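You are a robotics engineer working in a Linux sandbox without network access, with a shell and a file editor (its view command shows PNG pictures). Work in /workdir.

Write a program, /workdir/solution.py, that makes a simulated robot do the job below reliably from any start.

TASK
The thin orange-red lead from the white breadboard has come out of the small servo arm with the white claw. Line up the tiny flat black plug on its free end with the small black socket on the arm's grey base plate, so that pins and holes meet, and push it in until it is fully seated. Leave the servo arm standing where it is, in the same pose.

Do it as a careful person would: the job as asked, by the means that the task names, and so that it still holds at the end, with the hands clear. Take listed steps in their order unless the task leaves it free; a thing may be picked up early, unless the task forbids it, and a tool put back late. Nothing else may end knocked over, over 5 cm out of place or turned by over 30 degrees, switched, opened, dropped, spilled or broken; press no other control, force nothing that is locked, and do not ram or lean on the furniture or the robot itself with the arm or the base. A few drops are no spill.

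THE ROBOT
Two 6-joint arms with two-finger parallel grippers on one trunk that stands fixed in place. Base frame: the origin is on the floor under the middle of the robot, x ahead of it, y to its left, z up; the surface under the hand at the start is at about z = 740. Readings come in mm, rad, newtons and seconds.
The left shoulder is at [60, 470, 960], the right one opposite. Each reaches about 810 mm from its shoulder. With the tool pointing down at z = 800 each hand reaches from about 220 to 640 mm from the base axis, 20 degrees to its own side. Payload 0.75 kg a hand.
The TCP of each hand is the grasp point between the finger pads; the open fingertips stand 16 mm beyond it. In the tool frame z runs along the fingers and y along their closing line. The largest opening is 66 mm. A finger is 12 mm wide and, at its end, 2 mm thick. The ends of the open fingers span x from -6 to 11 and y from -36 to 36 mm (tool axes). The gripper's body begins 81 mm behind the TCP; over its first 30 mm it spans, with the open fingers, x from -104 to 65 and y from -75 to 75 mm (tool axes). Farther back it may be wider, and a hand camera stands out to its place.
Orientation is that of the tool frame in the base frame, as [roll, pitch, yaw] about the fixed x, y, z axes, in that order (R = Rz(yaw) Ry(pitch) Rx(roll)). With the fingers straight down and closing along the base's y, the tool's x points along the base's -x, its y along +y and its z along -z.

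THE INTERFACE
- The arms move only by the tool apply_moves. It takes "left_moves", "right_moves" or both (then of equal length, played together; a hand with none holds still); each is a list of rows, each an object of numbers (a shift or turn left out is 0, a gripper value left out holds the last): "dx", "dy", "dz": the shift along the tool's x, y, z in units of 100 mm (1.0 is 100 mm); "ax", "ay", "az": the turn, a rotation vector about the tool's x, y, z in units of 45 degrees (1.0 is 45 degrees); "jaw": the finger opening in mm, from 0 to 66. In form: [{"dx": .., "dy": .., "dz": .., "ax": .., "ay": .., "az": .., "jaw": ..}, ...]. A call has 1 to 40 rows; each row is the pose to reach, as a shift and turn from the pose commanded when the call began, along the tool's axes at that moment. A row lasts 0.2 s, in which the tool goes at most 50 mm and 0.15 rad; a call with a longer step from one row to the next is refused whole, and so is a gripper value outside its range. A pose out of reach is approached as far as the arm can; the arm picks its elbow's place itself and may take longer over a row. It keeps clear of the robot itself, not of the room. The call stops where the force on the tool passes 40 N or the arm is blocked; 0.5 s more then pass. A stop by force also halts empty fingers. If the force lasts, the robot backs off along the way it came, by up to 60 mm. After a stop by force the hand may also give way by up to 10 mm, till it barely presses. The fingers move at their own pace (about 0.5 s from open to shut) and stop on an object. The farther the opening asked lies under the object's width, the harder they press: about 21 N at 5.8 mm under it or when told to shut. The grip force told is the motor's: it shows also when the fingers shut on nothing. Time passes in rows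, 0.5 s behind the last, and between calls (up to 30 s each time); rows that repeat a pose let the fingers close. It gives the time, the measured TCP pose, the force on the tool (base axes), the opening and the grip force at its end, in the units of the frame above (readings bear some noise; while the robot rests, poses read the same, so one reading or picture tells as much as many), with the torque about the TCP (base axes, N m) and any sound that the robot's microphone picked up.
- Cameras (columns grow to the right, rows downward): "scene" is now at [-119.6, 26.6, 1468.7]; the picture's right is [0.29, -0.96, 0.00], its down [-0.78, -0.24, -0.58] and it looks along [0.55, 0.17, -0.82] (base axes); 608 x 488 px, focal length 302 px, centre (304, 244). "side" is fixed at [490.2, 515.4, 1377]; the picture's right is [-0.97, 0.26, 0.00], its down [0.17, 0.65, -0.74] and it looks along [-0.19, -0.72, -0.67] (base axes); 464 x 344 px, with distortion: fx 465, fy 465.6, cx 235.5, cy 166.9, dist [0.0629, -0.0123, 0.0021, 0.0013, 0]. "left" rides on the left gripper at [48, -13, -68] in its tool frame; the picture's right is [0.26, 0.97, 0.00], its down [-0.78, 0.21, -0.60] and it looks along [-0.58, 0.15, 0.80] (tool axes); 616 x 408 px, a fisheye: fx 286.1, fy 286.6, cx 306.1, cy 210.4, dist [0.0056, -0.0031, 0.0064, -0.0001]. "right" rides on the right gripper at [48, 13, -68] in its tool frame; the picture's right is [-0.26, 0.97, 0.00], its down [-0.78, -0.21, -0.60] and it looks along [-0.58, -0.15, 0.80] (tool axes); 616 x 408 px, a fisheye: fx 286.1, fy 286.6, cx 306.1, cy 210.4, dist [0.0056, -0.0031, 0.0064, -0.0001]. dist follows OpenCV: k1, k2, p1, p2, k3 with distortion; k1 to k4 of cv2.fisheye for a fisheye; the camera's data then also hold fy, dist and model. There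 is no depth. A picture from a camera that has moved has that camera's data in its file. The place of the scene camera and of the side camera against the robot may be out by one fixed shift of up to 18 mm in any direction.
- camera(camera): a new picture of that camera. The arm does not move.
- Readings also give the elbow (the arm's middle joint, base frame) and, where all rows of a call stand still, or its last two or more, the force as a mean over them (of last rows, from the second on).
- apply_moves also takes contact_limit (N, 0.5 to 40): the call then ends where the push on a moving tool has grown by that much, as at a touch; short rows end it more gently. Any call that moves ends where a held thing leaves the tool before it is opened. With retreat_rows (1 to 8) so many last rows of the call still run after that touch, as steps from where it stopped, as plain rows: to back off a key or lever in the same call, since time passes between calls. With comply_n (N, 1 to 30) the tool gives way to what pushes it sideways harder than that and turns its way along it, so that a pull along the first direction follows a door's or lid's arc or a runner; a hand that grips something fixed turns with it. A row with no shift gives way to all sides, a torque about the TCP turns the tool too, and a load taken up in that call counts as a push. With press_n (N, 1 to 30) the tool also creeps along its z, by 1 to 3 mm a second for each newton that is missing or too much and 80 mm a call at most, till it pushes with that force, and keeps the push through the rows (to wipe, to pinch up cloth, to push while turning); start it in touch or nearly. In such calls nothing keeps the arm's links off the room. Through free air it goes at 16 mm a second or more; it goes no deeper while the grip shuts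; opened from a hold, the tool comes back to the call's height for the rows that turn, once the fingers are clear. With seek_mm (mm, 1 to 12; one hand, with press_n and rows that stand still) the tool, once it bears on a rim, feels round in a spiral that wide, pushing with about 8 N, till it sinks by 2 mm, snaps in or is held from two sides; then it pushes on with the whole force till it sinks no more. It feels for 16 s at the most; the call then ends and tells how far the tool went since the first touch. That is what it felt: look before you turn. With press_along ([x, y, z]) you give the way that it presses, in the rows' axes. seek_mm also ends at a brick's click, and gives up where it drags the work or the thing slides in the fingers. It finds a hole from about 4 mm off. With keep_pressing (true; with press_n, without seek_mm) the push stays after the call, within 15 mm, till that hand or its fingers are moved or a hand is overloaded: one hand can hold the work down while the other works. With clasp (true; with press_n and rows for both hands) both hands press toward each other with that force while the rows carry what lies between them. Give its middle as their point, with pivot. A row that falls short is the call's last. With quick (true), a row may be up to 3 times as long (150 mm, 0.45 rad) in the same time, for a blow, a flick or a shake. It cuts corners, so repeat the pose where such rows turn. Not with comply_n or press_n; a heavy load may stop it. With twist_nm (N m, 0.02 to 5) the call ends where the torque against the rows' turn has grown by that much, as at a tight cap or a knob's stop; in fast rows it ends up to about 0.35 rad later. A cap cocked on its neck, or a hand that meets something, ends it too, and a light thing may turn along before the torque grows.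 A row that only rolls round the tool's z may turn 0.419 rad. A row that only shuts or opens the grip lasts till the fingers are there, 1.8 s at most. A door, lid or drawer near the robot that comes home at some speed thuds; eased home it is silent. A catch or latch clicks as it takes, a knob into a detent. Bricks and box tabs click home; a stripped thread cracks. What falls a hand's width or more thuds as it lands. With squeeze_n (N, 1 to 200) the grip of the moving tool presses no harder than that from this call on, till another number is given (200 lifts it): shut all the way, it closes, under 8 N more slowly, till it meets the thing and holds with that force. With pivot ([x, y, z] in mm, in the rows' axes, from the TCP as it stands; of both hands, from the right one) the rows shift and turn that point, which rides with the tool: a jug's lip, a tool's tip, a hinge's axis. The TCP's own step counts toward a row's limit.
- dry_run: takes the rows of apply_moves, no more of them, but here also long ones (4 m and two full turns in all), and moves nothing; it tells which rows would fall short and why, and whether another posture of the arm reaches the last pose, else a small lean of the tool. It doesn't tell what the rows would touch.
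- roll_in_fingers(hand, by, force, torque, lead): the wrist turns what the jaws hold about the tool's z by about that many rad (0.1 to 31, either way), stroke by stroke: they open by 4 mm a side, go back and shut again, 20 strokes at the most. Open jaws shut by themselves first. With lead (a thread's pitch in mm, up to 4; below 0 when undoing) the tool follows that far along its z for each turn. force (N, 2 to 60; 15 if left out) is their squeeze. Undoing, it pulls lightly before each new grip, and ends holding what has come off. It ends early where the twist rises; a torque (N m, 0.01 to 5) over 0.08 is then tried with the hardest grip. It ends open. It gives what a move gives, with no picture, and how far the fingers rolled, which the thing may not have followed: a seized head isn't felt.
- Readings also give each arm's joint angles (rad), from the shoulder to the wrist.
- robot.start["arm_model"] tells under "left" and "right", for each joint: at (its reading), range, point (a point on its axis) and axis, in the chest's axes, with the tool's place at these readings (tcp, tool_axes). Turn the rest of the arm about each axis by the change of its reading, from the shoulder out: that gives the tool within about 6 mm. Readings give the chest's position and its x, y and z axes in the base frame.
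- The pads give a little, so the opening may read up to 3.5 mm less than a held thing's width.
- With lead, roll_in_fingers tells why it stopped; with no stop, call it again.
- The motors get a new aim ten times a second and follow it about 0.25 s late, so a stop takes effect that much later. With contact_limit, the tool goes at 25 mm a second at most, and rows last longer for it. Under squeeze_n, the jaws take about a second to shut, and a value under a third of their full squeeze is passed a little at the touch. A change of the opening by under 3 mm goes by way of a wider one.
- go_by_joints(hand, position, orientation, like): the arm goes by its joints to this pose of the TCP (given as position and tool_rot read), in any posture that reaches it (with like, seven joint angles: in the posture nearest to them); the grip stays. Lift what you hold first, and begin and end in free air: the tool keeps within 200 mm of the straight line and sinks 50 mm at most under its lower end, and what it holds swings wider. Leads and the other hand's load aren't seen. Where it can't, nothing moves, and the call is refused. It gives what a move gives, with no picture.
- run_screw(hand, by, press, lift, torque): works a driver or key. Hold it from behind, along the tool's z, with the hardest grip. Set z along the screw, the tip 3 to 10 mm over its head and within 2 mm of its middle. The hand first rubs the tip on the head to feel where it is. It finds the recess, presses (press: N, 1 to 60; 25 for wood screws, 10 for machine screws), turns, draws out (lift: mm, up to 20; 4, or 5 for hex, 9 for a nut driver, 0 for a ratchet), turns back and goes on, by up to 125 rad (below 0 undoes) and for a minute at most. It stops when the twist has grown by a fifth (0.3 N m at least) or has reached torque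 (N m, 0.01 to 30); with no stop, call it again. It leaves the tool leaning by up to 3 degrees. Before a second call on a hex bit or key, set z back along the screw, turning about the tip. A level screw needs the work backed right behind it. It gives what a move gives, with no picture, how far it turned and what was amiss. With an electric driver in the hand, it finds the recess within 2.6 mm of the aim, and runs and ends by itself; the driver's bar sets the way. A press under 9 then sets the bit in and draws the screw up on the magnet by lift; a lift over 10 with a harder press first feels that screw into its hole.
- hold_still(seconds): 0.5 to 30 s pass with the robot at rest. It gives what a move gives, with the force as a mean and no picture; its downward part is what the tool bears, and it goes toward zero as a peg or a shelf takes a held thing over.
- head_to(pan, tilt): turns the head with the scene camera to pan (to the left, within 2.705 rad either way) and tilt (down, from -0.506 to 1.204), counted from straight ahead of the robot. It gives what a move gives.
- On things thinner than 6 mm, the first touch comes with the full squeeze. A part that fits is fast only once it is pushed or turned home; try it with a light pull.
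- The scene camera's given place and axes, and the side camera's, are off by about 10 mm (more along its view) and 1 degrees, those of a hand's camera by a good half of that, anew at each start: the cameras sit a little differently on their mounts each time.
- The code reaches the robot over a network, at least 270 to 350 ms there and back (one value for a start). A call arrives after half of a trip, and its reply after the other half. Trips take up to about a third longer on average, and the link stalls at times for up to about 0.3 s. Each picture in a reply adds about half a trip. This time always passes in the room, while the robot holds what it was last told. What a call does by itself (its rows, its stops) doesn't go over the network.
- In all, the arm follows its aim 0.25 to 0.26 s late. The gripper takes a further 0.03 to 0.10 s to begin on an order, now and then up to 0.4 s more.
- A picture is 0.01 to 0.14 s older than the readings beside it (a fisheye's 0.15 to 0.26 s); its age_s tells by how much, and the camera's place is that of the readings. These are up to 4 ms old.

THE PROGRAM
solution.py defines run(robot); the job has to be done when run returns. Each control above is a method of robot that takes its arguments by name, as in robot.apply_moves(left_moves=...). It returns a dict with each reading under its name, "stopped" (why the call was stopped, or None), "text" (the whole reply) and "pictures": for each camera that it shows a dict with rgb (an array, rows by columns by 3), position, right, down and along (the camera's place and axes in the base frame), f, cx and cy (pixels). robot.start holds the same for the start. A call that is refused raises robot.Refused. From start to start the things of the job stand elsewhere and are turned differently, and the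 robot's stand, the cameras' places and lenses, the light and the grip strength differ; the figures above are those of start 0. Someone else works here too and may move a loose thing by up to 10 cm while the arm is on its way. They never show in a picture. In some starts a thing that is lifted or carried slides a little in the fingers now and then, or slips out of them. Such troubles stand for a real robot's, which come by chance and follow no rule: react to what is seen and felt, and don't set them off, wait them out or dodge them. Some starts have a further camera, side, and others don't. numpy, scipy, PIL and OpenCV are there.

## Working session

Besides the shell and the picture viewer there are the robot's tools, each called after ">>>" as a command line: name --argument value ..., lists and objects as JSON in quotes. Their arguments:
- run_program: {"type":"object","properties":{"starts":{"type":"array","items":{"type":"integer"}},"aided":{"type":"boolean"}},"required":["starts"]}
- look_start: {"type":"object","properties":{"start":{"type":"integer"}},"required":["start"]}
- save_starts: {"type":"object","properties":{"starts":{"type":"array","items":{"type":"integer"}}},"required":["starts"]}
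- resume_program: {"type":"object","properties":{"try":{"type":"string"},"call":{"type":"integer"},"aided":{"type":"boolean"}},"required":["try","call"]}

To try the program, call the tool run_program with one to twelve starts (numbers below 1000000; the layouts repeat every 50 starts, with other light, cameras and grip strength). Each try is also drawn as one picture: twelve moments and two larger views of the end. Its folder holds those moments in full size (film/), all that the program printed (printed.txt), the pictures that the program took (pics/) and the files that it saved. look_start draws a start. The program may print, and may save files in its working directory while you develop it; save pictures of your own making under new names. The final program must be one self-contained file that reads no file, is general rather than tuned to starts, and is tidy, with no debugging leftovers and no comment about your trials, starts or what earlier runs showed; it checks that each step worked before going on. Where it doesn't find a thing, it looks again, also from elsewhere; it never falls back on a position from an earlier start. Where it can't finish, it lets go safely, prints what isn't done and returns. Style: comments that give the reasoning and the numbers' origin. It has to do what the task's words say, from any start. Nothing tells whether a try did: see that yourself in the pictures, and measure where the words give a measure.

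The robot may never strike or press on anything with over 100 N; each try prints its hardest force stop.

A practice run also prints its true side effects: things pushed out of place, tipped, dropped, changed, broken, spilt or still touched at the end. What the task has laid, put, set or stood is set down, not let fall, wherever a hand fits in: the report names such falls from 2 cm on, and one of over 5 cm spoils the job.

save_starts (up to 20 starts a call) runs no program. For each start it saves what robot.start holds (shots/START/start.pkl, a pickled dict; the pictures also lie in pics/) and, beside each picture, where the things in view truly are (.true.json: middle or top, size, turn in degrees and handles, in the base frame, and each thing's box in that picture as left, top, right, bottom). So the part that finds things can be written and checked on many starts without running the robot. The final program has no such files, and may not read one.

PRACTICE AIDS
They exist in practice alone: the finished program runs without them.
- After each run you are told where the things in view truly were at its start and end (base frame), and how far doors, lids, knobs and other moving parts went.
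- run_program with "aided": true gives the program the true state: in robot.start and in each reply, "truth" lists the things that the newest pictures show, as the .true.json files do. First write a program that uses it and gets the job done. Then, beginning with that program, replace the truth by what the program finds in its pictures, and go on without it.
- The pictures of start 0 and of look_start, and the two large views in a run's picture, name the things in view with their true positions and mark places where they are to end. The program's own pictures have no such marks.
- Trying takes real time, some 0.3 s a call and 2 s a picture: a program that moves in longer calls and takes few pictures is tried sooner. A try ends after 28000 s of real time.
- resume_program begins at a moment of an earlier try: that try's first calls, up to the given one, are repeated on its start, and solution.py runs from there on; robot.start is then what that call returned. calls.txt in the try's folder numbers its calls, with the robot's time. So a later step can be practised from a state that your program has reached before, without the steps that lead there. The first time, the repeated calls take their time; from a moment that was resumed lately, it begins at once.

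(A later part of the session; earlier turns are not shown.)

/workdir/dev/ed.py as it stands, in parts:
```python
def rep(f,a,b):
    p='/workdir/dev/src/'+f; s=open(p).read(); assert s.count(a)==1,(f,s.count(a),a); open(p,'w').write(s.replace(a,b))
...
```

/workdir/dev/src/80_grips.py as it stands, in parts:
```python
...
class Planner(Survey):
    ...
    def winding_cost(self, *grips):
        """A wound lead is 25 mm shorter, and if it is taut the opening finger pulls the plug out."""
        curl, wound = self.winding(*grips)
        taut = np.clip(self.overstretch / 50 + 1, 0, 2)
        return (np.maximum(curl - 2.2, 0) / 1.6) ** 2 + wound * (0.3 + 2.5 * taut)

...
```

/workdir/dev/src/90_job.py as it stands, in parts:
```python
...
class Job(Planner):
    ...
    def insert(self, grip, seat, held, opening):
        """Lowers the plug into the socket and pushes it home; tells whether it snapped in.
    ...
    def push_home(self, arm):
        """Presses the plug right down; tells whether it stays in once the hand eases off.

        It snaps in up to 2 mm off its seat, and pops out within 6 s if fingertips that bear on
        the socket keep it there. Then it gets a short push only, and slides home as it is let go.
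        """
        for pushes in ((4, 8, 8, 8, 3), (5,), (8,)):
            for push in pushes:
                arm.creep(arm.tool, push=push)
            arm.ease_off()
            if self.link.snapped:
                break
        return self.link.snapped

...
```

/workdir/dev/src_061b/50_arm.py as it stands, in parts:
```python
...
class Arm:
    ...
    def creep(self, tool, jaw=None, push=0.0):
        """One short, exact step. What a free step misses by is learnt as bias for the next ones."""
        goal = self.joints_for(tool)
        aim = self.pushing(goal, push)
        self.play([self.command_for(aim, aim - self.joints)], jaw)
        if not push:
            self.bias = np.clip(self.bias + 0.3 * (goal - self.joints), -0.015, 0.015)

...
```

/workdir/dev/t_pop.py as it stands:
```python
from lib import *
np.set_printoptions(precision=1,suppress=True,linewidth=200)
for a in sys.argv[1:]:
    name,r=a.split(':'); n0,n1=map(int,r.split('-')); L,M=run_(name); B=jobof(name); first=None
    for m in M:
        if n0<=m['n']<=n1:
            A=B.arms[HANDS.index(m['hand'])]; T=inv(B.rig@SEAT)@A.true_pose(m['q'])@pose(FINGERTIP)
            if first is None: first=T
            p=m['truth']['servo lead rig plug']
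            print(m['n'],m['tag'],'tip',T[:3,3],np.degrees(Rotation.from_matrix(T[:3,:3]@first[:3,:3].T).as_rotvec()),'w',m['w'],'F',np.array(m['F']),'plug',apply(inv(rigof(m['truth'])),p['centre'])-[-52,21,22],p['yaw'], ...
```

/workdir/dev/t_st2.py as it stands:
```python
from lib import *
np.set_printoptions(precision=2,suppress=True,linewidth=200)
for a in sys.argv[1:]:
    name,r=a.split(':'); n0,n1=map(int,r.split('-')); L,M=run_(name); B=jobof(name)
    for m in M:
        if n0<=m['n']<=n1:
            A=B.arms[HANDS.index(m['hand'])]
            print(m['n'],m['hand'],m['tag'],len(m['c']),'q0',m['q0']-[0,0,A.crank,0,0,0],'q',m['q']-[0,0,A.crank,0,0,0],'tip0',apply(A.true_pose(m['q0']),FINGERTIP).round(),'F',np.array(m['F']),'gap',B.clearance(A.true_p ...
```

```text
truly, at the start (base frame, mm): servo lead rig plug middle [422.0, -70.0, 746.0], turned 41.0 degrees; servo claw rig middle [468.0, -194.0, 765.0], turned 42.0 degrees; claw turntable middle [470.0, -197.0, 815.0], turned to -0.0 degrees (shut -75.0, open 75.0); claw thumb middle [559.0, -87.0, 828.0], turned to 17.5 degrees (shut 0.0, open 35.0); claw boom middle [509.0, -170.0, 826.0], turned to -0.0 degrees (shut -25.0, open 50.0); servo lead middle [543.0, 103.0, 766.0]; claw wrist middle [547.0, -132.0, 815.0], turned to 0.0 degrees (shut -75.0, open 75.0); claw finger middle [585.0, -117.0, 828.0], turned to 17.5 degrees (shut 0.0, open 35.0); pan knob middle [524.0, 219.0, 769.0], turned to 0.0 degrees (shut -150.0, open 150.0); knob board middle [572.0, 187.0, 760.0], turned -52.0 degrees; crocodile clip middle [600.0, 262.0, 800.0], turned -142.0 degrees; claw wire middle [616.0, 244.0, 798.0]; roll wire middle [603.0, 266.0, 793.0]; pan wire middle [605.0, 265.0, 794.0]; crocodile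 clip middle [659.0, 188.0, 793.0], turned -142.0 degrees; tilt wire middle [649.0, 230.0, 801.0]
truly, at the end (base frame, mm): servo lead rig plug middle [415.0, -213.0, 762.0], turned 36.0 degrees; servo claw rig middle [468.0, -194.0, 765.0], turned 42.0 degrees; claw turntable middle [470.0, -197.0, 815.0], turned to -0.0 degrees (shut -75.0, open 75.0); stripboard middle [525.0, -695.0, 748.0], turned -84.0 degrees; claw boom middle [509.0, -170.0, 826.0], turned to -0.1 degrees (shut -25.0, open 50.0); test cube middle [700.0, -435.0, 748.0], turned -78.0 degrees; pliers middle [607.0, -716.0, 748.0], turned -94.0 degrees; weight disc middle [649.0, 263.0, 768.0], turned -102.0 degrees; fibreboard base plate middle [682.0, 351.0, 742.0], turned -113.0 degrees; crocodile clip middle [600.0, 193.0, 778.0], turned -176.0 degrees; claw wrist middle [547.0, -132.0, 815.0], turned to 0.0 degrees (shut -75.0, open 75.0); knob board middle [528.0, 151.0, 762.0], turned -88.0 degrees; screw dish middle [730.0, -510.0, 753.0], turned -90.0 degrees; claw finger middle [585.0, -117.0, 828.0], turned to 17.5 degrees (shut 0.0, open 35.0)
truly, parts that move: claw turntable turns from -75 (shut) to 75 (open) degrees: -0 at the start, -0 to -0 on the way, -0 at the end; claw thumb turns from 0 (shut) to 35 (open) degrees: 17.5 at the start, 17.5 to 17.5 on the way, 17.5 at the end; claw boom turns from -25 (shut) to 50 (open) degrees: -0 at the start, -0.1 to -0 on the way, -0.1 at the end; claw wrist turns from -75 (shut) to 75 (open) degrees: 0 at the start, 0 to 0 on the way, 0 at the end; claw finger turns from 0 (shut) to 35 (open) degrees: 17.5 at the start, 17.5 to 17.5 on the way, 17.5 at the end; pan knob turns from -150 (shut) to 150 (open) degrees: 0 at the start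, 0 to 0 on the way, 0 at the end; claw knob turns from -150 (shut) to 150 (open) degrees: 0 at the start, 0 to 0 on the way, 0 at the end; tilt knob turns from -150 (shut) to 150 (open) degrees: -50 at the start, -50 to -50 on the way, -50 at the end
stored s.pkl 30
[40] [416.2 -70.2 746.1] yaw 41 tilt 2 46 grip 6.0 right w12 lean 9 open 20
   wound 1.00 est 541
slack 11.98
  [70] ['heard: snap']
ins 0 1 0 [ 0.   0.1  0.9 -0.1 -0.1  0. ] 11.4
The socket lies at the end of the lead's reach, so the breadboard may have been drawn along.
END 91 182.4 TRUE [415.0, -213.0, 762.0] inrig [-52.1  21.3  22. ] yaw 36.0 tilt 0

start 604: the program ran to its end; ended at 194 s after 96 calls; force stops 0; side effects: none; picture: runs/067_start604/film.png
truly, at the start (base frame, mm): servo lead rig plug middle [376.0, 93.0, 746.0], turned 7.0 degrees; servo claw rig middle [445.0, -194.0, 765.0], turned -107.0 degrees; claw thumb middle [424.0, -333.0, 828.0], turned to 17.5 degrees (shut 0.0, open 35.0); claw finger middle [386.0, -321.0, 828.0], turned to 17.5 degrees (shut 0.0, open 35.0); claw boom middle [423.0, -236.0, 826.0], turned to -0.0 degrees (shut -25.0, open 50.0); claw wrist middle [410.0, -288.0, 815.0], turned to 0.0 degrees (shut -75.0, open 75.0); claw turntable middle [442.0, -193.0, 815.0], turned to -0.0 degrees (shut -75.0, open 75.0); pan knob middle [524.0, 219.0, 769.0], turned to 0.0 degrees (shut -150.0, open 150.0); roll knob middle [544.0, 194.0, 769.0], turned to -0.0 degrees (shut -150.0, open 150.0); tilt knob middle [563.0, 169.0, 769.0], turned to -50.0 degrees (shut -150.0, open 150.0); servo lead middle [557.0, 159.0, 758.0]; claw knob middle [583.0, 144.0, 769.0], turned to 0.0 degrees (shut -150.0, open 150.0); knob board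 middle [572.0, 187.0, 760.0], turned -52.0 degrees; crocodile clip middle [600.0, 262.0, 800.0], turned -142.0 degrees; claw wire middle [616.0, 244.0, 798.0]; roll wire middle [603.0, 266.0, 793.0]
truly, at the end (base frame, mm): servo lead rig plug middle [480.0, -150.0, 762.0], turned -114.0 degrees; servo claw rig middle [445.0, -194.0, 765.0], turned -107.0 degrees; claw thumb middle [424.0, -333.0, 828.0], turned to 17.5 degrees (shut 0.0, open 35.0); claw finger middle [386.0, -321.0, 828.0], turned to 17.5 degrees (shut 0.0, open 35.0); claw wrist middle [410.0, -288.0, 815.0], turned to 0.0 degrees (shut -75.0, open 75.0); claw boom middle [423.0, -236.0, 826.0], turned to -0.1 degrees (shut -25.0, open 50.0); claw turntable middle [441.0, -193.0, 815.0], turned to -0.0 degrees (shut -75.0, open 75.0); stripboard middle [525.0, -695.0, 748.0], turned -84.0 degrees; pliers middle [607.0, -716.0, 748.0], turned -94.0 degrees; test cube middle [700.0, -435.0, 748.0], turned -78.0 degrees; weight disc middle [649.0, 263.0, 768.0], turned -102.0 degrees; breadboard middle [684.0, 271.0, 806.0], turned -142.0 degrees; fibreboard base plate middle [682.0, 351.0, 742.0], turned -113.0 degrees; knob board middle [572.0, 187.0, 760.0], turned -52.0 degrees; screw dish middle [730.0, -510.0, 753.0], turned -90.0 degrees
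truly, parts that move: claw thumb turns from 0 (shut) to 35 (open) degrees: 17.5 at the start, 17.5 to 17.5 on the way, 17.5 at the end; claw finger turns from 0 (shut) to 35 (open) degrees: 17.5 at the start, 17.5 to 17.5 on the way, 17.5 at the end; claw boom turns from -25 (shut) to 50 (open) degrees: -0 at the start, -0.1 to -0 on the way, -0.1 at the end; claw wrist turns from -75 (shut) to 75 (open) degrees: 0 at the start, 0 to 0 on the way, 0 at the end; claw turntable turns from -75 (shut) to 75 (open) degrees: -0 at the start, -0 to -0 on the way, -0 at the end; pan knob turns from -150 (shut) to 150 (open) degrees: 0 at the start, 0 to 0 on the way, 0 at the end; roll knob turns from -150 (shut) to 150 (open) degrees: -0 at the start, -0 to -0 on the way, -0 at the end; tilt knob turns from -150 (shut) to 150 (open) degrees: -50 at the start, -50 to -50 on the way, -50 at the end
stored s.pkl 30
[41] [374.6  94.7 746.4] yaw 7 tilt 3 45 grip 2.2 right w3 lean 48 open 11
   wound 0.00 est 439
  [75] ['heard: snap']
ins 0 -0.7 0 [-0.   0.2 -1.  -0.1 -0.1 -0. ] 2.0
END 96 193.6 TRUE [480.0, -150.0, 762.0] inrig [-52.3  20.6  22. ] yaw -114.0 tilt 0

start 606: the program ran to its end; ended at 220 s after 108 calls; force stops 0; side effects: none; picture: runs/067_start606/film.png
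truly, at the start (base frame, mm): servo lead rig plug middle [341.0, 33.0, 746.0], turned 133.0 degrees; servo claw rig middle [475.0, -115.0, 765.0], turned -103.0 degrees; claw finger middle [424.0, -246.0, 828.0], turned to 17.5 degrees (shut 0.0, open 35.0); claw boom middle [455.0, -158.0, 826.0], turned to -0.0 degrees (shut -25.0, open 50.0); claw wrist middle [446.0, -211.0, 815.0], turned to 0.0 degrees (shut -75.0, open 75.0); claw thumb middle [463.0, -255.0, 828.0], turned to 17.5 degrees (shut 0.0, open 35.0); claw turntable middle [471.0, -114.0, 815.0], turned to -0.0 degrees (shut -75.0, open 75.0); servo lead middle [554.0, 120.0, 766.0]; knob board middle [572.0, 187.0, 760.0], turned -52.0 degrees; crocodile clip middle [600.0, 262.0, 800.0], turned -142.0 degrees; claw wire middle [616.0, 244.0, 798.0]; roll wire middle [603.0, 266.0, 793.0]; pan wire middle [605.0, 265.0, 794.0]; tilt wire middle [649.0, 230.0, 801.0]; crocodile clip middle [659.0, 188.0, 793.0], turned -142.0 degrees; weight disc middle [649.0, 263.0, 768.0], turned -102.0 degrees
truly, at the end (base frame, mm): servo lead rig plug middle [507.0, -69.0, 762.0], turned -108.0 degrees; servo claw rig middle [475.0, -115.0, 765.0], turned -103.0 degrees; claw finger middle [424.0, -246.0, 828.0], turned to 17.5 degrees (shut 0.0, open 35.0); claw thumb middle [463.0, -255.0, 828.0], turned to 17.5 degrees (shut 0.0, open 35.0); claw wrist middle [446.0, -211.0, 814.0], turned to 0.1 degrees (shut -75.0, open 75.0); claw boom middle [455.0, -158.0, 826.0], turned to -0.2 degrees (shut -25.0, open 50.0); crocodile clip middle [600.0, 262.0, 800.0], turned -142.0 degrees; roll wire middle [603.0, 266.0, 793.0]; stripboard middle [525.0, -695.0, 748.0], turned -84.0 degrees; pan wire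 middle [605.0, 265.0, 794.0]; claw wire middle [616.0, 244.0, 798.0]; timer chip middle [663.0, 259.0, 804.0], turned -142.0 degrees; test cube middle [700.0, -435.0, 748.0], turned -78.0 degrees; claw turntable middle [471.0, -114.0, 815.0], turned to 0.0 degrees (shut -75.0, open 75.0); pliers middle [607.0, -716.0, 748.0], turned -94.0 degrees; weight disc middle [649.0, 263.0, 768.0], turned -102.0 degrees
truly, parts that move: claw finger turns from 0 (shut) to 35 (open) degrees: 17.5 at the start, 17.5 to 17.5 on the way, 17.5 at the end; claw boom turns from -25 (shut) to 50 (open) degrees: -0 at the start, -0.2 to -0 on the way, -0.2 at the end; claw wrist turns from -75 (shut) to 75 (open) degrees: 0 at the start, 0 to 0.1 on the way, 0.1 at the end; claw thumb turns from 0 (shut) to 35 (open) degrees: 17.5 at the start, 17.5 to 17.5 on the way, 17.5 at the end; claw turntable turns from -75 (shut) to 75 (open) degrees: -0 at the start, -0 to -0 on the way, 0 at the end; claw knob turns from -150 (shut) to 150 (open) degrees: 0 at the start, 0 to 0 on the way, 0 at the end; tilt knob turns from -150 (shut) to 150 (open) degrees: -50 at the start, -50 to -50 on the way, -50 at the end; pan knob turns from -150 (shut) to 150 (open) degrees: 0 at the start, 0 to 0 on the way, 0 at the end
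stored s.pkl 32
[42] [336.5  32.4 745.4] yaw 134 tilt 3 46 grip 3.6 left w3 lean 46 open 11
   wound 0.00 est 374
  [71] ['heard: snap']
ins 0 3 0 [ 0.1 -0.6 -0.5 -0.  -0.3 -0.2] 2.1
  [72] ['heard: pop']
  [86] ['heard: snap']
ins 2.5 1 0 [-0.1  2.3 -0.6  0.1  0.1 -0.3] 2.1
END 108 219.5 TRUE [507.0, -69.0, 762.0] inrig [-52.   20.8  22. ] yaw -108.0 tilt 0

start 608: the program ran to its end; ended at 199 s after 96 calls; force stops 0; side effects: none; picture: runs/067_start608/film.png
truly, at the start (base frame, mm): servo lead rig plug middle [435.0, 144.0, 746.0], turned 71.0 degrees; servo claw rig middle [448.0, -88.0, 765.0], turned -63.0 degrees; claw turntable middle [445.0, -90.0, 815.0], turned to -0.0 degrees (shut -75.0, open 75.0); claw boom middle [461.0, -134.0, 826.0], turned to -0.0 degrees (shut -25.0, open 50.0); pan knob middle [524.0, 269.0, 769.0], turned to 0.0 degrees (shut -150.0, open 150.0); tilt knob middle [563.0, 219.0, 769.0], turned to -50.0 degrees (shut -150.0, open 150.0); claw knob middle [583.0, 194.0, 769.0], turned to 0.0 degrees (shut -150.0, open 150.0); knob board middle [572.0, 237.0, 760.0], turned -52.0 degrees; claw wrist middle [488.0, -180.0, 815.0], turned to 0.0 degrees (shut -75.0, open 75.0); crocodile clip middle [600.0, 312.0, 800.0], turned -142.0 degrees; claw finger middle [493.0, -221.0, 828.0], turned to 17.5 degrees (shut 0.0, open 35.0); claw wire middle [616.0, 294.0, 798.0]; roll wire middle [603.0, 316.0, 793.0]; pan wire middle [605.0, 315.0, 794.0]; claw thumb middle [528.0, -203.0, 828.0], turned to 17.5 degrees (shut 0.0, open 35.0); servo lead middle [612.0, 183.0, 759.0]
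truly, at the end (base frame, mm): servo lead rig plug middle [443.0, -32.0, 762.0], turned -63.0 degrees; servo claw rig middle [448.0, -88.0, 765.0], turned -63.0 degrees; claw finger middle [493.0, -221.0, 828.0], turned to 17.5 degrees (shut 0.0, open 35.0); crocodile clip middle [600.0, 312.0, 800.0], turned -142.0 degrees; stripboard middle [525.0, -645.0, 748.0], turned -84.0 degrees; pan knob middle [524.0, 269.0, 769.0], turned to 0.0 degrees (shut -150.0, open 150.0); roll wire middle [603.0, 316.0, 793.0]; pan wire middle [605.0, 315.0, 794.0]; claw thumb middle [528.0, -203.0, 828.0], turned to 17.5 degrees (shut 0.0, open 35.0); claw wire middle [616.0, 294.0, 798.0]; claw wrist middle [488.0, -180.0, 815.0], turned to 0.0 degrees (shut -75.0, open 75.0); tilt wire middle [649.0, 280.0, 801.0]; pliers middle [607.0, -666.0, 748.0], turned -94.0 degrees; tilt knob middle [563.0, 219.0, 769.0], turned to -50.0 degrees (shut -150.0, open 150.0); weight disc middle [649.0, 313.0, 768.0], turned -102.0 degrees; claw boom middle [461.0, -134.0, 826.0], turned to -0.1 degrees (shut -25.0, open 50.0)
truly, parts that move: claw turntable turns from -75 (shut) to 75 (open) degrees: -0 at the start, -0 to -0 on the way, 0 at the end; claw boom turns from -25 (shut) to 50 (open) degrees: -0 at the start, -0.1 to -0 on the way, -0.1 at the end; pan knob turns from -150 (shut) to 150 (open) degrees: 0 at the start, 0 to 0 on the way, 0 at the end; tilt knob turns from -150 (shut) to 150 (open) degrees: -50 at the start, -50 to -50 on the way, -50 at the end; claw knob turns from -150 (shut) to 150 (open) degrees: 0 at the start, 0 to 0 on the way, 0 at the end; claw wrist turns from -75 (shut) to 75 (open) degrees: 0 at the start, 0 to 0 on the way, 0 at the end; claw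 finger turns from 0 (shut) to 35 (open) degrees: 17.5 at the start, 17.5 to 17.5 on the way, 17.5 at the end; claw thumb turns from 0 (shut) to 35 (open) degrees: 17.5 at the start, 17.5 to 17.5 on the way, 17.5 at the end
stored s.pkl 31
[41] [437.1 146.6 745.8] yaw 72 tilt 1 22 grip 0.7 left w12 lean -24 open 20
   wound 0.04 est 420
  [74] ['heard: snap']
ins 0 -1 0 [-0.6 -0.5 -2.5 -0.1  0.2 -0.1] 11.3
END 96 198.8 TRUE [443.0, -32.0, 762.0] inrig [-52.2  21.   22. ] yaw -63.0 tilt 0

start 609: the program ran to its end; ended at 181 s after 92 calls; force stops 0; side effects: none; picture: runs/067_start609/film.png
truly, at the start (base frame, mm): servo lead rig plug middle [397.0, -14.0, 746.0], turned -20.0 degrees; servo claw rig middle [523.0, -168.0, 765.0], turned -73.0 degrees; claw boom middle [528.0, -215.0, 826.0], turned to -0.0 degrees (shut -25.0, open 50.0); claw turntable middle [520.0, -169.0, 815.0], turned to -0.0 degrees (shut -75.0, open 75.0); servo lead middle [584.0, 120.0, 766.0]; claw wrist middle [547.0, -265.0, 815.0], turned to 0.0 degrees (shut -75.0, open 75.0); claw finger middle [545.0, -306.0, 828.0], turned to 17.5 degrees (shut 0.0, open 35.0); knob board middle [622.0, 187.0, 760.0], turned -52.0 degrees; claw thumb middle [583.0, -295.0, 828.0], turned to 17.5 degrees (shut 0.0, open 35.0); crocodile clip middle [650.0, 262.0, 800.0], turned -142.0 degrees; claw wire middle [666.0, 244.0, 798.0]; roll wire middle [653.0, 266.0, 793.0]; pan wire middle [655.0, 265.0, 794.0]; crocodile clip middle [709.0, 188.0, 793.0], turned -142.0 degrees; tilt wire middle [699.0, 230.0, 801.0]
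truly, at the end (base frame, mm): servo lead rig plug middle [527.0, -112.0, 762.0], turned -80.0 degrees; servo claw rig middle [523.0, -168.0, 765.0], turned -73.0 degrees; claw finger middle [545.0, -306.0, 828.0], turned to 17.5 degrees (shut 0.0, open 35.0); claw thumb middle [583.0, -295.0, 828.0], turned to 17.5 degrees (shut 0.0, open 35.0); claw wrist middle [547.0, -266.0, 815.0], turned to 0.0 degrees (shut -75.0, open 75.0); claw boom middle [528.0, -215.0, 826.0], turned to -0.1 degrees (shut -25.0, open 50.0); claw turntable middle [519.0, -169.0, 815.0], turned to -0.0 degrees (shut -75.0, open 75.0); stripboard middle [575.0, -695.0, 748.0], turned -84.0 degrees; pan knob middle [574.0, 219.0, 769.0], turned to 0.0 degrees (shut -150.0, open 150.0); crocodile clip middle [650.0, 262.0, 800.0], turned -142.0 degrees; roll wire middle [653.0, 266.0, 793.0]; pan wire middle [655.0, 265.0, 794.0]; claw wire middle [666.0, 244.0, 798.0]; roll knob middle [594.0, 194.0, 769.0], turned to 0.0 degrees (shut -150.0, open 150.0); pliers middle [657.0, -716.0, 748.0], turned -94.0 degrees; weight disc middle [699.0, 263.0, 768.0], turned -102.0 degrees
truly, parts that move: claw boom turns from -25 (shut) to 50 (open) degrees: -0 at the start, -0.1 to -0 on the way, -0.1 at the end; claw turntable turns from -75 (shut) to 75 (open) degrees: -0 at the start, -0 to -0 on the way, -0 at the end; claw wrist turns from -75 (shut) to 75 (open) degrees: 0 at the start, 0 to 0 on the way, 0 at the end; claw finger turns from 0 (shut) to 35 (open) degrees: 17.5 at the start, 17.5 to 17.5 on the way, 17.5 at the end; claw thumb turns from 0 (shut) to 35 (open) degrees: 17.5 at the start, 17.5 to 17.5 on the way, 17.5 at the end; pan knob turns from -150 (shut) to 150 (open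) degrees: 0 at the start, 0 to 0 on the way, 0 at the end; roll knob turns from -150 (shut) to 150 (open) degrees: -0 at the start, -0 to -0 on the way, 0 at the end; claw knob turns from -150 (shut) to 150 (open) degrees: 0 at the start, 0 to 0 on the way, 0 at the end
stored s.pkl 29
[40] [392.6 -12.4 746.7] yaw -20 tilt 2 46 grip 2.8 right w3 lean 48 open 14
   wound 0.00 est 419
  [71] ['heard: snap']
ins 0 0 0 [-0.3  0.5  0.4  0.1 -0.1  0.2] 2.0
END 92 181.1 TRUE [527.0, -112.0, 762.0] inrig [-52.4  20.2  22. ] yaw -80.0 tilt 0

start 610: the program ran to its end; ended at 254 s after 141 calls; force stops 0; side effects: none; picture: runs/067_start610/film.png
truly, at the start (base frame, mm): servo lead rig plug middle [408.0, 172.0, 746.0], turned 26.0 degrees; servo claw rig middle [441.0, -59.0, 765.0], turned -17.0 degrees; claw turntable middle [440.0, -63.0, 815.0], turned to -0.0 degrees (shut -75.0, open 75.0); claw boom middle [483.0, -81.0, 826.0], turned to -0.0 degrees (shut -25.0, open 50.0); claw wrist middle [535.0, -94.0, 815.0], turned to 0.0 degrees (shut -75.0, open 75.0); claw finger middle [568.0, -118.0, 828.0], turned to 17.5 degrees (shut 0.0, open 35.0); claw thumb middle [580.0, -80.0, 828.0], turned to 17.5 degrees (shut 0.0, open 35.0); servo lead middle [572.0, 193.0, 765.0]
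truly, at the end (base frame, mm): servo lead rig plug middle [397.0, -24.0, 762.0], turned -15.0 degrees; servo claw rig middle [441.0, -59.0, 765.0], turned -17.0 degrees; stripboard middle [525.0, -645.0, 748.0], turned -84.0 degrees; crocodile clip middle [599.0, 306.0, 800.0], turned -147.0 degrees; pan knob middle [521.0, 267.0, 769.0], turned to 0.0 degrees (shut -150.0, open 150.0); roll wire middle [603.0, 309.0, 793.0]; pan wire middle [604.0, 308.0, 794.0]; claw wire middle [614.0, 287.0, 798.0]; roll knob middle [539.0, 241.0, 769.0], turned to 0.0 degrees (shut -150.0, open 150.0); pliers middle [607.0, -666.0, 748.0], turned -94.0 degrees; tilt wire middle [646.0, 270.0, 801.0]; weight disc middle [649.0, 313.0, 768.0], turned -102.0 degrees; tilt knob middle [557.0, 215.0, 769.0], turned to -50.0 degrees (shut -150.0, open 150.0); knob board middle [567.0, 233.0, 760.0], turned -55.0 degrees; breadboard middle [684.0, 308.0, 806.0], turned -147.0 degrees; fibreboard base plate middle [682.0, 401.0, 742.0], turned -113.0 degrees
truly, parts that move: claw turntable turns from -75 (shut) to 75 (open) degrees: -0 at the start, -0 to -0 on the way, -0 at the end; claw boom turns from -25 (shut) to 50 (open) degrees: -0 at the start, -0.3 to -0 on the way, -0.3 at the end; claw wrist turns from -75 (shut) to 75 (open) degrees: 0 at the start, 0 to 0.1 on the way, 0.1 at the end; claw finger turns from 0 (shut) to 35 (open) degrees: 17.5 at the start, 17.5 to 17.5 on the way, 17.5 at the end; claw thumb turns from 0 (shut) to 35 (open) degrees: 17.5 at the start, 17.5 to 17.5 on the way, 17.5 at the end; pan knob turns from -150 (shut) to 150 (open) degrees: 0 at the start, 0 to 0 on the way, 0 at the end; roll knob turns from -150 (shut) to 150 (open) degrees: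 -0 at the start, -0 to -0 on the way, 0 at the end; claw knob turns from -150 (shut) to 150 (open) degrees: 0 at the start, 0 to 0 on the way, 0 at the end
stored s.pkl 29
[39] [405.9 172.  745.1] yaw 26 tilt 0 46 grip 2.7 left w12 lean 36 open 20
   wound 0.23 est 422
  [119] ['heard: snap']
ins 2.5 -1 -5 [ 2.8  0.6 -1.2 -0.1  4.7  0.2] 11.4
END 141 253.7 TRUE [397.0, -24.0, 762.0] inrig [-52.3  20.6  22. ] yaw -15.0 tilt 0

start 611: the program ran to its end; ended at 179 s after 92 calls; force stops 0; side effects: none; picture: runs/067_start611/film.png
truly, at the start (base frame, mm): servo lead rig plug middle [419.0, 208.0, 746.0], turned 49.0 degrees; servo claw rig middle [465.0, -59.0, 765.0], turned 40.0 degrees; claw turntable middle [467.0, -62.0, 815.0], turned to -0.0 degrees (shut -75.0, open 75.0); claw boom middle [507.0, -37.0, 826.0], turned to -0.0 degrees (shut -25.0, open 50.0); pan knob middle [524.0, 269.0, 769.0], turned to 0.0 degrees (shut -150.0, open 150.0); crocodile clip middle [600.0, 312.0, 800.0], turned -142.0 degrees; roll knob middle [544.0, 244.0, 769.0], turned to -0.0 degrees (shut -150.0, open 150.0); roll wire middle [603.0, 316.0, 793.0]; pan wire middle [605.0, 315.0, 794.0]; claw wire middle [616.0, 294.0, 798.0]; tilt knob middle [563.0, 219.0, 769.0], turned to -50.0 degrees (shut -150.0, open 150.0); claw wrist middle [546.0, 0.0, 815.0], turned to 0.0 degrees (shut -75.0, open 75.0); knob board middle [572.0, 237.0, 760.0], turned -52.0 degrees; claw thumb middle [559.0, 45.0, 828.0], turned to 17.5 degrees (shut 0.0, open 35.0); tilt wire middle [649.0, 280.0, 801.0]; claw knob middle [583.0, 194.0, 769.0], turned to 0.0 degrees (shut -150.0, open 150.0)
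truly, at the end (base frame, mm): servo lead rig plug middle [412.0, -76.0, 762.0], turned 40.0 degrees; servo claw rig middle [465.0, -59.0, 765.0], turned 40.0 degrees; stripboard middle [525.0, -645.0, 748.0], turned -84.0 degrees; roll knob middle [544.0, 244.0, 769.0], turned to -0.0 degrees (shut -150.0, open 150.0); weight disc middle [648.0, 313.0, 768.0], turned -102.0 degrees; tilt knob middle [563.0, 219.0, 769.0], turned to -50.0 degrees (shut -150.0, open 150.0); pliers middle [607.0, -666.0, 748.0], turned -94.0 degrees; knob board middle [572.0, 237.0, 760.0], turned -52.0 degrees; breadboard middle [684.0, 321.0, 806.0], turned -142.0 degrees; fibreboard base plate middle [682.0, 400.0, 742.0], turned -113.0 degrees; claw knob middle [583.0, 194.0, 769.0], turned to 0.0 degrees (shut -150.0, open 150.0); crocodile clip middle [658.0, 238.0, 793.0], turned -142.0 degrees; test cube middle [700.0, -385.0, 748.0], turned -78.0 degrees; screw dish middle [730.0, -460.0, 753.0], turned -90.0 degrees
truly, parts that move: claw turntable turns from -75 (shut) to 75 (open) degrees: -0 at the start, -0 to -0 on the way, -0 at the end; claw boom turns from -25 (shut) to 50 (open) degrees: -0 at the start, -0.1 to -0 on the way, -0.1 at the end; pan knob turns from -150 (shut) to 150 (open) degrees: 0 at the start, 0 to 0 on the way, 0 at the end; roll knob turns from -150 (shut) to 150 (open) degrees: -0 at the start, -0 to -0 on the way, -0 at the end; tilt knob turns from -150 (shut) to 150 (open) degrees: -50 at the start, -50 to -50 on the way, -50 at the end; claw wrist turns from -75 (shut) to 75 (open) degrees: 0 at the start, 0 to 0 on the way, 0 at the end; claw thumb turns from 0 (shut) to 35 (open) degrees: 17.5 at the start, 17.5 to 17.5 on the way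, 17.5 at the end; claw knob turns from -150 (shut) to 150 (open) degrees: 0 at the start, 0 to 0 on the way, 0 at the end
stored s.pkl 30
[40] [417.1 208.8 747.3] yaw 50 tilt 0 46 grip 2.4 left w3 lean -27 open 17
   wound 0.00 est 473
  [69] ['heard: snap']
ins 0 1 0 [ 0.5 -0.1  0.7  0.1  0.1  0.2] 2.1
END 92 179.2 TRUE [412.0, -76.0, 762.0] inrig [-51.5  21.   22. ] yaw 40.0 tilt 0

start 612: the program ran to its end; ended at 378 s after 168 calls; force stops 0; side effects: none; picture: runs/067_start612/film.png
truly, at the start (base frame, mm): servo lead rig plug middle [411.0, 97.0, 746.0], turned -97.0 degrees; servo claw rig middle [369.0, -105.0, 765.0], turned 75.0 degrees; claw thumb middle [386.0, 34.0, 828.0], turned to 17.5 degrees (shut 0.0, open 35.0); claw finger middle [424.0, 24.0, 828.0], turned to 17.5 degrees (shut 0.0, open 35.0); claw wrist middle [401.0, -10.0, 815.0], turned to 0.0 degrees (shut -75.0, open 75.0); claw turntable middle [372.0, -106.0, 815.0], turned to -0.0 degrees (shut -75.0, open 75.0); claw boom middle [390.0, -62.0, 826.0], turned to -0.0 degrees (shut -25.0, open 50.0); knob board middle [522.0, 237.0, 760.0], turned -52.0 degrees; crocodile clip middle [550.0, 312.0, 800.0], turned -142.0 degrees; claw wire middle [566.0, 294.0, 798.0]; roll wire middle [553.0, 316.0, 793.0]; pan wire middle [555.0, 315.0, 794.0]; crocodile clip middle [608.0, 238.0, 793.0], turned -142.0 degrees; tilt wire middle [599.0, 280.0, 801.0]; servo lead middle [586.0, 192.0, 758.0]; weight disc middle [598.0, 313.0, 768.0], turned -102.0 degrees
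truly, at the end (base frame, mm): servo lead rig plug middle [335.0, -150.0, 762.0], turned 75.0 degrees; servo claw rig middle [369.0, -105.0, 765.0], turned 75.0 degrees; crocodile clip middle [545.0, 282.0, 801.0], turned -160.0 degrees; stripboard middle [475.0, -645.0, 748.0], turned -84.0 degrees; weight disc middle [598.0, 313.0, 768.0], turned -102.0 degrees; pliers middle [557.0, -665.0, 748.0], turned -94.0 degrees; fibreboard base plate middle [632.0, 401.0, 742.0], turned -113.0 degrees; knob board middle [496.0, 220.0, 760.0], turned -69.0 degrees; breadboard middle [628.0, 264.0, 806.0], turned -160.0 degrees; test cube middle [650.0, -385.0, 748.0], turned -78.0 degrees; screw dish middle [680.0, -460.0, 753.0], turned -90.0 degrees; crocodile clip middle [576.0, 194.0, 791.0], turned -160.0 degrees; claw turntable middle [372.0, -106.0, 815.0], turned to -0.0 degrees (shut -75.0, open 75.0); claw boom middle [390.0, -62.0, 826.0], turned to -0.2 degrees (shut -25.0, open 50.0)
truly, parts that move: claw thumb turns from 0 (shut) to 35 (open) degrees: 17.5 at the start, 17.5 to 17.5 on the way, 17.5 at the end; claw finger turns from 0 (shut) to 35 (open) degrees: 17.5 at the start, 17.5 to 17.5 on the way, 17.5 at the end; claw wrist turns from -75 (shut) to 75 (open) degrees: 0 at the start, 0 to 0.1 on the way, 0.1 at the end; claw turntable turns from -75 (shut) to 75 (open) degrees: -0 at the start, -0 to -0 on the way, -0 at the end; claw boom turns from -25 (shut) to 50 (open) degrees: -0 at the start, -0.2 to -0 on the way, -0.2 at the end; pan knob turns from -150 (shut) to 150 (open) degrees: 0 at the start, 0 to 0 on the way, 0 at the end; roll knob turns from -150 (shut) to 150 (open) degrees: -0 at the start, -0 to -0 on the way, 0 at the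 end; claw knob turns from -150 (shut) to 150 (open) degrees: 0 at the start, 0 to 0 on the way, 0 at the end
stored s.pkl 31
[41] [409.8  99.6 746.8] yaw -95 tilt 1 46 grip 12.0 left w3 lean 42 open 27
   wound 1.00 est 552
aim [ 0. -1.  0.] 1.03
lead 0.6 1.0
dragged 5.55 left [-140.9   11.5] -50.0
[77] [291.  131.4 746.1] yaw -100 tilt 0 22 grip 6.8 right w3 lean 23 open 19
   wound 0.00 est 552
aim [-1. -0.  0.] 1.02
lead 1.1 1.0
dragged 4.8 left [-21.  -13.6] -50.0
[113] [270.4 131.2 746.9] yaw -110 tilt 6 20 grip 4.3 right w3 lean 35 open 19
   wound 0.00 est 552
  [147] ['heard: snap']
ins 0 -1 0 [-0.3 -0.6 -0.7  0.1 -0.2 -0.2] 2.1
The socket lies at the end of the lead's reach, so the breadboard may have been drawn along.
END 168 378.1 TRUE [335.0, -150.0, 762.0] inrig [-52.3  21.2  22. ] yaw 75.0 tilt 0

start 617: the program ran to its end; ended at 228 s after 99 calls; force stops 1, the hardest at 40 N; side effects: none; picture: runs/067_start617/film.png
truly, at the start (base frame, mm): servo lead rig plug middle [347.0, -22.0, 746.0], turned -37.0 degrees; servo claw rig middle [447.0, -98.0, 765.0], turned -148.0 degrees; claw thumb middle [339.0, -188.0, 828.0], turned to 17.5 degrees (shut 0.0, open 35.0); claw finger middle [319.0, -154.0, 828.0], turned to 17.5 degrees (shut 0.0, open 35.0); claw wrist middle [358.0, -145.0, 815.0], turned to 0.0 degrees (shut -75.0, open 75.0); claw boom middle [402.0, -115.0, 826.0], turned to -0.0 degrees (shut -25.0, open 50.0); claw turntable middle [445.0, -95.0, 815.0], turned to -0.0 degrees (shut -75.0, open 75.0); servo lead middle [536.0, 118.0, 766.0]; pan knob middle [524.0, 219.0, 769.0], turned to 0.0 degrees (shut -150.0, open 150.0); roll knob middle [544.0, 194.0, 769.0], turned to -0.0 degrees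 (shut -150.0, open 150.0); knob board middle [572.0, 187.0, 760.0], turned -52.0 degrees; crocodile clip middle [600.0, 262.0, 800.0], turned -142.0 degrees; claw wire middle [616.0, 244.0, 798.0]; roll wire middle [603.0, 266.0, 793.0]; pan wire middle [605.0, 265.0, 794.0]; crocodile clip middle [659.0, 188.0, 793.0], turned -142.0 degrees
truly, at the end (base frame, mm): servo lead rig plug middle [502.0, -90.0, 762.0], turned -148.0 degrees; servo claw rig middle [447.0, -99.0, 765.0], turned -149.0 degrees; claw thumb middle [338.0, -187.0, 828.0], turned to 17.5 degrees (shut 0.0, open 35.0); claw finger middle [318.0, -153.0, 828.0], turned to 17.5 degrees (shut 0.0, open 35.0); stripboard middle [525.0, -695.0, 748.0], turned -84.0 degrees; claw wrist middle [358.0, -145.0, 815.0], turned to 0.1 degrees (shut -75.0, open 75.0); crocodile clip middle [600.0, 262.0, 800.0], turned -142.0 degrees; roll wire middle [603.0, 266.0, 793.0]; pan wire middle [605.0, 265.0, 794.0]; pan knob middle [524.0, 219.0, 769.0], turned to 0.0 degrees (shut -150.0, open 150.0); claw boom middle [402.0, -115.0, 826.0], turned to -0.1 degrees (shut -25.0, open 50.0); claw wire middle [616.0, 244.0, 798.0]; test cube middle [700.0, -435.0, 748.0], turned -78.0 degrees; roll knob middle [544.0, 194.0, 769.0], turned to 0.0 degrees (shut -150.0, open 150.0); pliers middle [607.0, -716.0, 748.0], turned -94.0 degrees; claw turntable middle [445.0, -96.0, 815.0], turned to -0.0 degrees (shut -75.0, open 75.0)
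truly, parts that move: claw thumb turns from 0 (shut) to 35 (open) degrees: 17.5 at the start, 17.5 to 17.5 on the way, 17.5 at the end; claw finger turns from 0 (shut) to 35 (open) degrees: 17.5 at the start, 17.5 to 17.5 on the way, 17.5 at the end; claw wrist turns from -75 (shut) to 75 (open) degrees: 0 at the start, 0 to 0.1 on the way, 0.1 at the end; claw boom turns from -25 (shut) to 50 (open) degrees: -0 at the start, -0.1 to -0 on the way, -0.1 at the end; claw turntable turns from -75 (shut) to 75 (open) degrees: -0 at the start, -0 to -0 on the way, -0 at the end; pan knob turns from -150 (shut) to 150 (open) degrees: 0 at the start, 0 to 0 on the way, 0 at the end; roll knob turns from -150 (shut) to 150 (open) degrees: -0 at the start, -0 to -0 on the way, 0 at the end; claw knob turns from -150 (shut) to 150 (open) degrees: 0 at the start, 0 to 0 on the way, 0 at the end
stored s.pkl 32
[43] [347.6 -25.9 745.2] yaw -38 tilt 22 46 grip 3.6 right w3 lean 2 open 14
   wound 0.00 est 399
  [72] ['heard: snap', 'stopped in row 3 (right hand): the force on the tool passed its limit at 40 N (the readings are from after the stop); the commanded pose is now the measured one']
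  [73] ['heard: pop']
  [77] ['heard: snap']
ins 0 0 0 [ 0.8  0.4  0.1  0.1 -0.3  0.2] 2.3
END 99 227.6 TRUE [502.0, -90.0, 762.0] inrig [-51.8  20.6  22. ] yaw -148.0 tilt 0
```

```bash
cd /workdir/dev; python t_pop.py 067_start606:66-88 067_start617:64-80 | sed 's/ \+/ /g; s/tip//; s/\] \[[^]]*\] w/] w/' | cut -c1-110; grep -E 'held|hover|seat' ../runs/067_start610/detail.txt | cut -c1-150;  python t_pop.py 067_start610:72-120 | sed 's/ \+/ /g; s/tip//; s/\] \[[^]]*\] w/] w/' | cut -c1-110 | awk 'NR%4==0'; python t_st2.py 067_start617:64-75 | cut -c1-120
```

```text
66 creep  [-5.1 -0.8 7.5] w 2.1 F [ 15. -25.1 -9. ] plug [-3.7 -2. 7. ] -108.0 1
68 creep  [-2.5 -2. 6. ] w 2.1 F [-11.1 19.8 5.7] plug [-1.5 -2.6 6. ] -108.0 1
69 creep  [-2.2 -1.9 4.4] w 2.1 F [-11. 19.4 5.9] plug [-1.5 -2.6 4. ] -108.0 1
70 creep  [-0.3 -0.2 3.7] w 2.1 F [-12. 21.6 5.3] plug [ 0.2 -1.1 3. ] -108.0 1
71 creep  [-1. -0.6 0.6] w 2.1 F [ 15.4 -26. -11.8] plug [ 0.2 -1.1 0. ] -108.0 1
72 creep  [-2.1 -1.8 -0.5] w 2.1 F [-8.2 14. 14.6] plug [-1.5 -2.6 -1. ] -108.0 0
73 creep  [-2.3 -2.3 -0.8] w 2.1 F [ 5.1 -7.4 16.7] plug [-1.5 -2.6 -1. ] -108.0 1
74 creep  [-2.9 -2.9 -0.9] w 2.1 F [ 0.6 1.5 18. ] plug [-2.3 -3.8 -1. ] -108.0 1
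75 creep  [-3.3 -3.4 -0.9] w 2.1 F [-0.2 1.2 18.3] plug [-3.2 -4. -1. ] -108.0 1
76 creep  [-4.1 -3.3 -0.7] w 2.1 F [ 7.4 -11.7 8.3] plug [-3.2 -4. -1. ] -108.0 1
77 ease_off  [-4.6 -4. -0.5] w 2.1 F [ 11.7 -18.5 -0.3] plug [-4. -5.2 -1. ] -108.0 1
78 creep  [-5.4 -4.8 -0.7] w 2.1 F [ 11.7 -17.8 8.3] plug [-5. -5.4 -1. ] -108.0 1
79 ease_off  [-5.5 -5.5 0.2] w 2.1 F [-8.5 14.3 5.4] plug [-4.7 -6.4 0. ] -108.0 2
80 creep  [-5.7 -6.2 -0.7] w 2.1 F [-2.7 7.6 19.6] plug [-5.5 -7.6 -1. ] -107.0 2
81 ease_off  [-5.6 -6.9 -0.2] w 2.1 F [-6.5 9.1 6.4] plug [-4.5 -7.4 0. ] -107.0 3
82 creep  [0.6 1.8 7. ] w 2.1 F [-12.7 18.8 7.2] plug [1.7 1.3 7. ] -108.0 1
83 creep  [0.9 2.9 6.1] w 2.1 F [ 5.5 -9.4 0.5] plug [1.5 2.2 6. ] -109.0 1
84 creep  [-2.1 2. 4.3] w 2.1 F [-4.6 7.8 1.5] plug [-1.2 0.6 4. ] -108.0 0
85 creep  [-0.8 2.7 2.3] w 2.1 F [-3.1 5.5 6. ] plug [0.5 2. 2. ] -108.0 1
86 creep  [-1. 2.3 0.5] w 2.1 F [ 11.8 -20.2 -6.6] plug [-0.2 0.8 0. ] -108.0 0
87 creep  [-0.7 0.7 0.2] w 2.1 F [-4.9 8.5 13.4] plug [-0. -0.2 0. ] -108.0 0
88 creep  [-0.5 0.6 -0.2] w 2.1 F [ 2.2 -1.1 16.7] plug [-0. -0.2 0. ] -108.0 0
64 follow  [-14. -8.4 20.4] w 2.3 F [-12.9 -10.8 1.6] plug [-15.1 -3.8 22. ] -142.0 7
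66 follow  [-5.9 -3.2 7.2] w 2.3 F [-24.8 -25. 2.6] plug [-6.1 1.1 9. ] -148.0 2
67 creep  [-6.3 -3.5 8.9] w 2.3 F [21.6 20.8 -4.9] plug [-6.1 1.1 10. ] -148.0 1
69 creep  [-0.4 -3.9 7.1] w 2.3 F [27.7 25.9 -5.3] plug [-0.3 1. 9. ] -149.0 1
70 creep  [ 1.6 -4.4 5. ] w 2.3 F [-16.2 -14.6 2.2] plug [ 1.4 -0. 7. ] -149.0 1
71 creep  [-0.7 -4.2 3.3] w 2.3 F [-25.2 -24.3 3.2] plug [-1.6 0.7 5. ] -149.0 1
74 play  [ 1. -3.7 1.1] w 2.3 F [27.7 25.7 -6.2] plug [-0.3 -1.2 3. ] -149.0 0
74 creep  [ 1. -3.7 1.1] w 2.3 F [27.7 25.7 -6.2] plug [-0.3 -1.2 3. ] -149.0 0
75 creep  [ 1.7 -4.1 0.8] w 2.3 F [6.5 6.7 2.6] plug [-0.3 -1.2 3. ] -149.0 0
76 creep  [ 1.7 -3.9 0.6] w 2.3 F [-5.9 -5.1 4.2] plug [ 0.2 -0.4 2. ] -149.0 0
77 creep  [ 1.3 -3.6 -0.8] w 2.3 F [-24.5 -24.2 2.2] plug [ 0.2 -0.4 1. ] -148.0 1
78 creep  [ 1.2 -3.4 -1.9] w 2.3 F [ 7. 6.7 12.1] plug [ 0.2 -0.4 0. ] -148.0 0
79 creep  [ 1.4 -3.5 -2.1] w 2.3 F [-15.5 -16. 17.2] plug [ 0.2 -0.4 0. ] -148.0 0
80 creep  [ 1.4 -3.5 -2.1] w 2.3 F [-13.3 -13.9 17.4] plug [ 0.2 -0.4 0. ] -148.0 0
57 held 11.4 [-1.03  0.02  0.  ] [ 0.2  -0.22 -2.53] 0.6657824933687002
57 held [397.1 168.5 760.7] yaw 29 tilt 7 TRUE [398.0, 168.0, 760.0] inrig [-107.5  204.5   20. ] yaw 31.0 tilt 15
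58 seat 0.0 [0. 0. 0. 0. 0. 0.]
60 held 11.4 [0.06 0.21 0.01] [-0.48 -0.63 -0.41] 0.6000000000000001
60 held [392.6   3.4 769.6] yaw -10 tilt 0 TRUE [393.0, 3.0, 769.0] inrig [-64.   45.3  29. ] yaw -9.0 tilt 8
60 seat 0.0 [0. 0. 0. 0. 0. 0.]
63 hover [-57.4  23.8  29.5] yaw 0 tilt 0 TRUE [391.0, -20.0, 770.0] inrig [-59.2  22.7  30. ] yaw -15.0 tilt 7
75 creep  [ 2.3 -1.3 4.6] w 11.4 F [ 8.2 -21.8 -8.5] plug [ 0.9 -1.1 4. ] -15.0 8
79 creep  [ 2.2 -1.7 1.4] w 11.4 F [-2.9 5.5 5.3] plug [ 0.9 -1.1 1. ] -15.0 8
83 creep  [4.1 1. 3.3] w 11.4 F [-2.2 3.7 -8.7] plug [2.3 1.4 3. ] -15.0 7
87 creep  [ 5.8 -0.3 1.5] w 11.4 F [-0.7 0.9 3. ] plug [4.8 0.1 1. ] -15.0 8
91 creep  [ 4.4 -1.1 -0.6] w 11.4 F [ 1.9 -0.9 8.7] plug [ 2.9 -0.5 -1. ] -15.0 7
95 creep  [-4.1 -0.4 2.7] w 11.4 F [-8.4 19.6 4.5] plug [-5.7 0.1 3. ] -15.0 8
99 creep  [-3.7 -0.8 -0.6] w 11.4 F [-4.5 13.4 8.7] plug [-5.4 -0.9 -1. ] -15.0 7
103 creep  [-4.7 -1.6 5.3] w 11.4 F [-0.6 0.6 3.7] plug [-6.3 -1.2 5. ] -15.0 8
107 creep  [-5.3 -2. 0.2] w 11.4 F [ 1.4 -5.3 1.1] plug [-7.3 -1.5 0. ] -15.0 8
111 creep  [ 3.6 -0.9 6.2] w 11.4 F [ 2.8 -5.9 1.6] plug [ 1.9 -0.8 6. ] -15.0 8
115 creep  [ 1. -1.2 -0.2] w 11.4 F [-3.3 4.7 0.2] plug [-0.3 -0.4 0. ] -15.0 7
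119 creep  [ 2.3 -0.4 -0.8] w 11.4 F [-8.9 19. 9.7] plug [ 0.6 -0.1 0. ] -15.0 0
64 right follow 26 q0 [ 1.19  0.83  1.12 -0.47  1.01 -2.96] q [ 0.76  1.02  0.6  -0.06  1.21 -1.49] tip0 [340. -27. 761.
66 right follow 3 q0 [ 0.76  1.02  0.6  -0.06  1.21 -1.49] q [ 0.77  1.13  0.42 -0.11  1.38 -1.37] tip0 [509. -81. 782.]
67 right creep 1 q0 [ 0.77  1.13  0.42 -0.11  1.38 -1.37] q [ 0.77  1.13  0.42 -0.12  1.39 -1.37] tip0 [505. -89. 769.] 
69 right creep 1 q0 [ 0.77  1.13  0.42 -0.12  1.39 -1.37] q [ 0.77  1.09  0.51 -0.12  1.33 -1.35] tip0 [505. -89. 771.] 
70 right creep 1 q0 [ 0.77  1.09  0.51 -0.12  1.33 -1.35] q [ 0.77  1.08  0.52 -0.11  1.33 -1.36] tip0 [500. -92. 769.] 
71 right creep 1 q0 [ 0.77  1.08  0.52 -0.11  1.33 -1.36] q [ 0.77  1.1   0.5  -0.12  1.34 -1.35] tip0 [498. -92. 767.] 
74 right play 2 q0 [ 0.78  1.1   0.52 -0.12  1.32 -1.35] q [ 0.78  1.09  0.53 -0.12  1.32 -1.35] tip0 [498. -93. 760.] F
74 right creep 1 q0 [ 0.77  1.1   0.5  -0.12  1.34 -1.35] q [ 0.78  1.09  0.53 -0.12  1.32 -1.35] tip0 [500. -91. 765.] 
75 right creep 1 q0 [ 0.78  1.09  0.53 -0.12  1.32 -1.35] q [ 0.77  1.09  0.53 -0.12  1.31 -1.35] tip0 [499. -92. 763.] 
```

```bash
cd /workdir/dev; cat > /tmp/e.py <<'E'
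import sys; sys.path.insert(0,'/workdir/dev')
from ed import *
f='90_job.py'
rep(f,'''        for pushes in ((4, 8, 8, 8, 3), (5,), (8,)):
            for push in pushes:
                arm.creep(arm.tool, push=push)
''','''        home = arm.tool
        for pushes in ((4, 8, 8, 8, 3), (5,), (8,)):
            for push in pushes:
                arm.creep(home, push=push)
''')
rep('50_arm.py','''        if not push:
''','''        if not push and not self.link.snapped:
''')
rep('80_grips.py','wound * (0.3 + 2.5 * taut)','wound * (0.3 + 3.2 * taut)')
rep('80_grips.py','A wound lead is 25 mm shorter, and if it is taut the opening finger pulls the plug out.','A wound lead is up to 50 mm shorter: taut, it tows the breadboard and pulls the plug out.')
E
python /tmp/e.py; ./mk.sh; cp -r src src_067
```

```text
1879 ../solution.py
```

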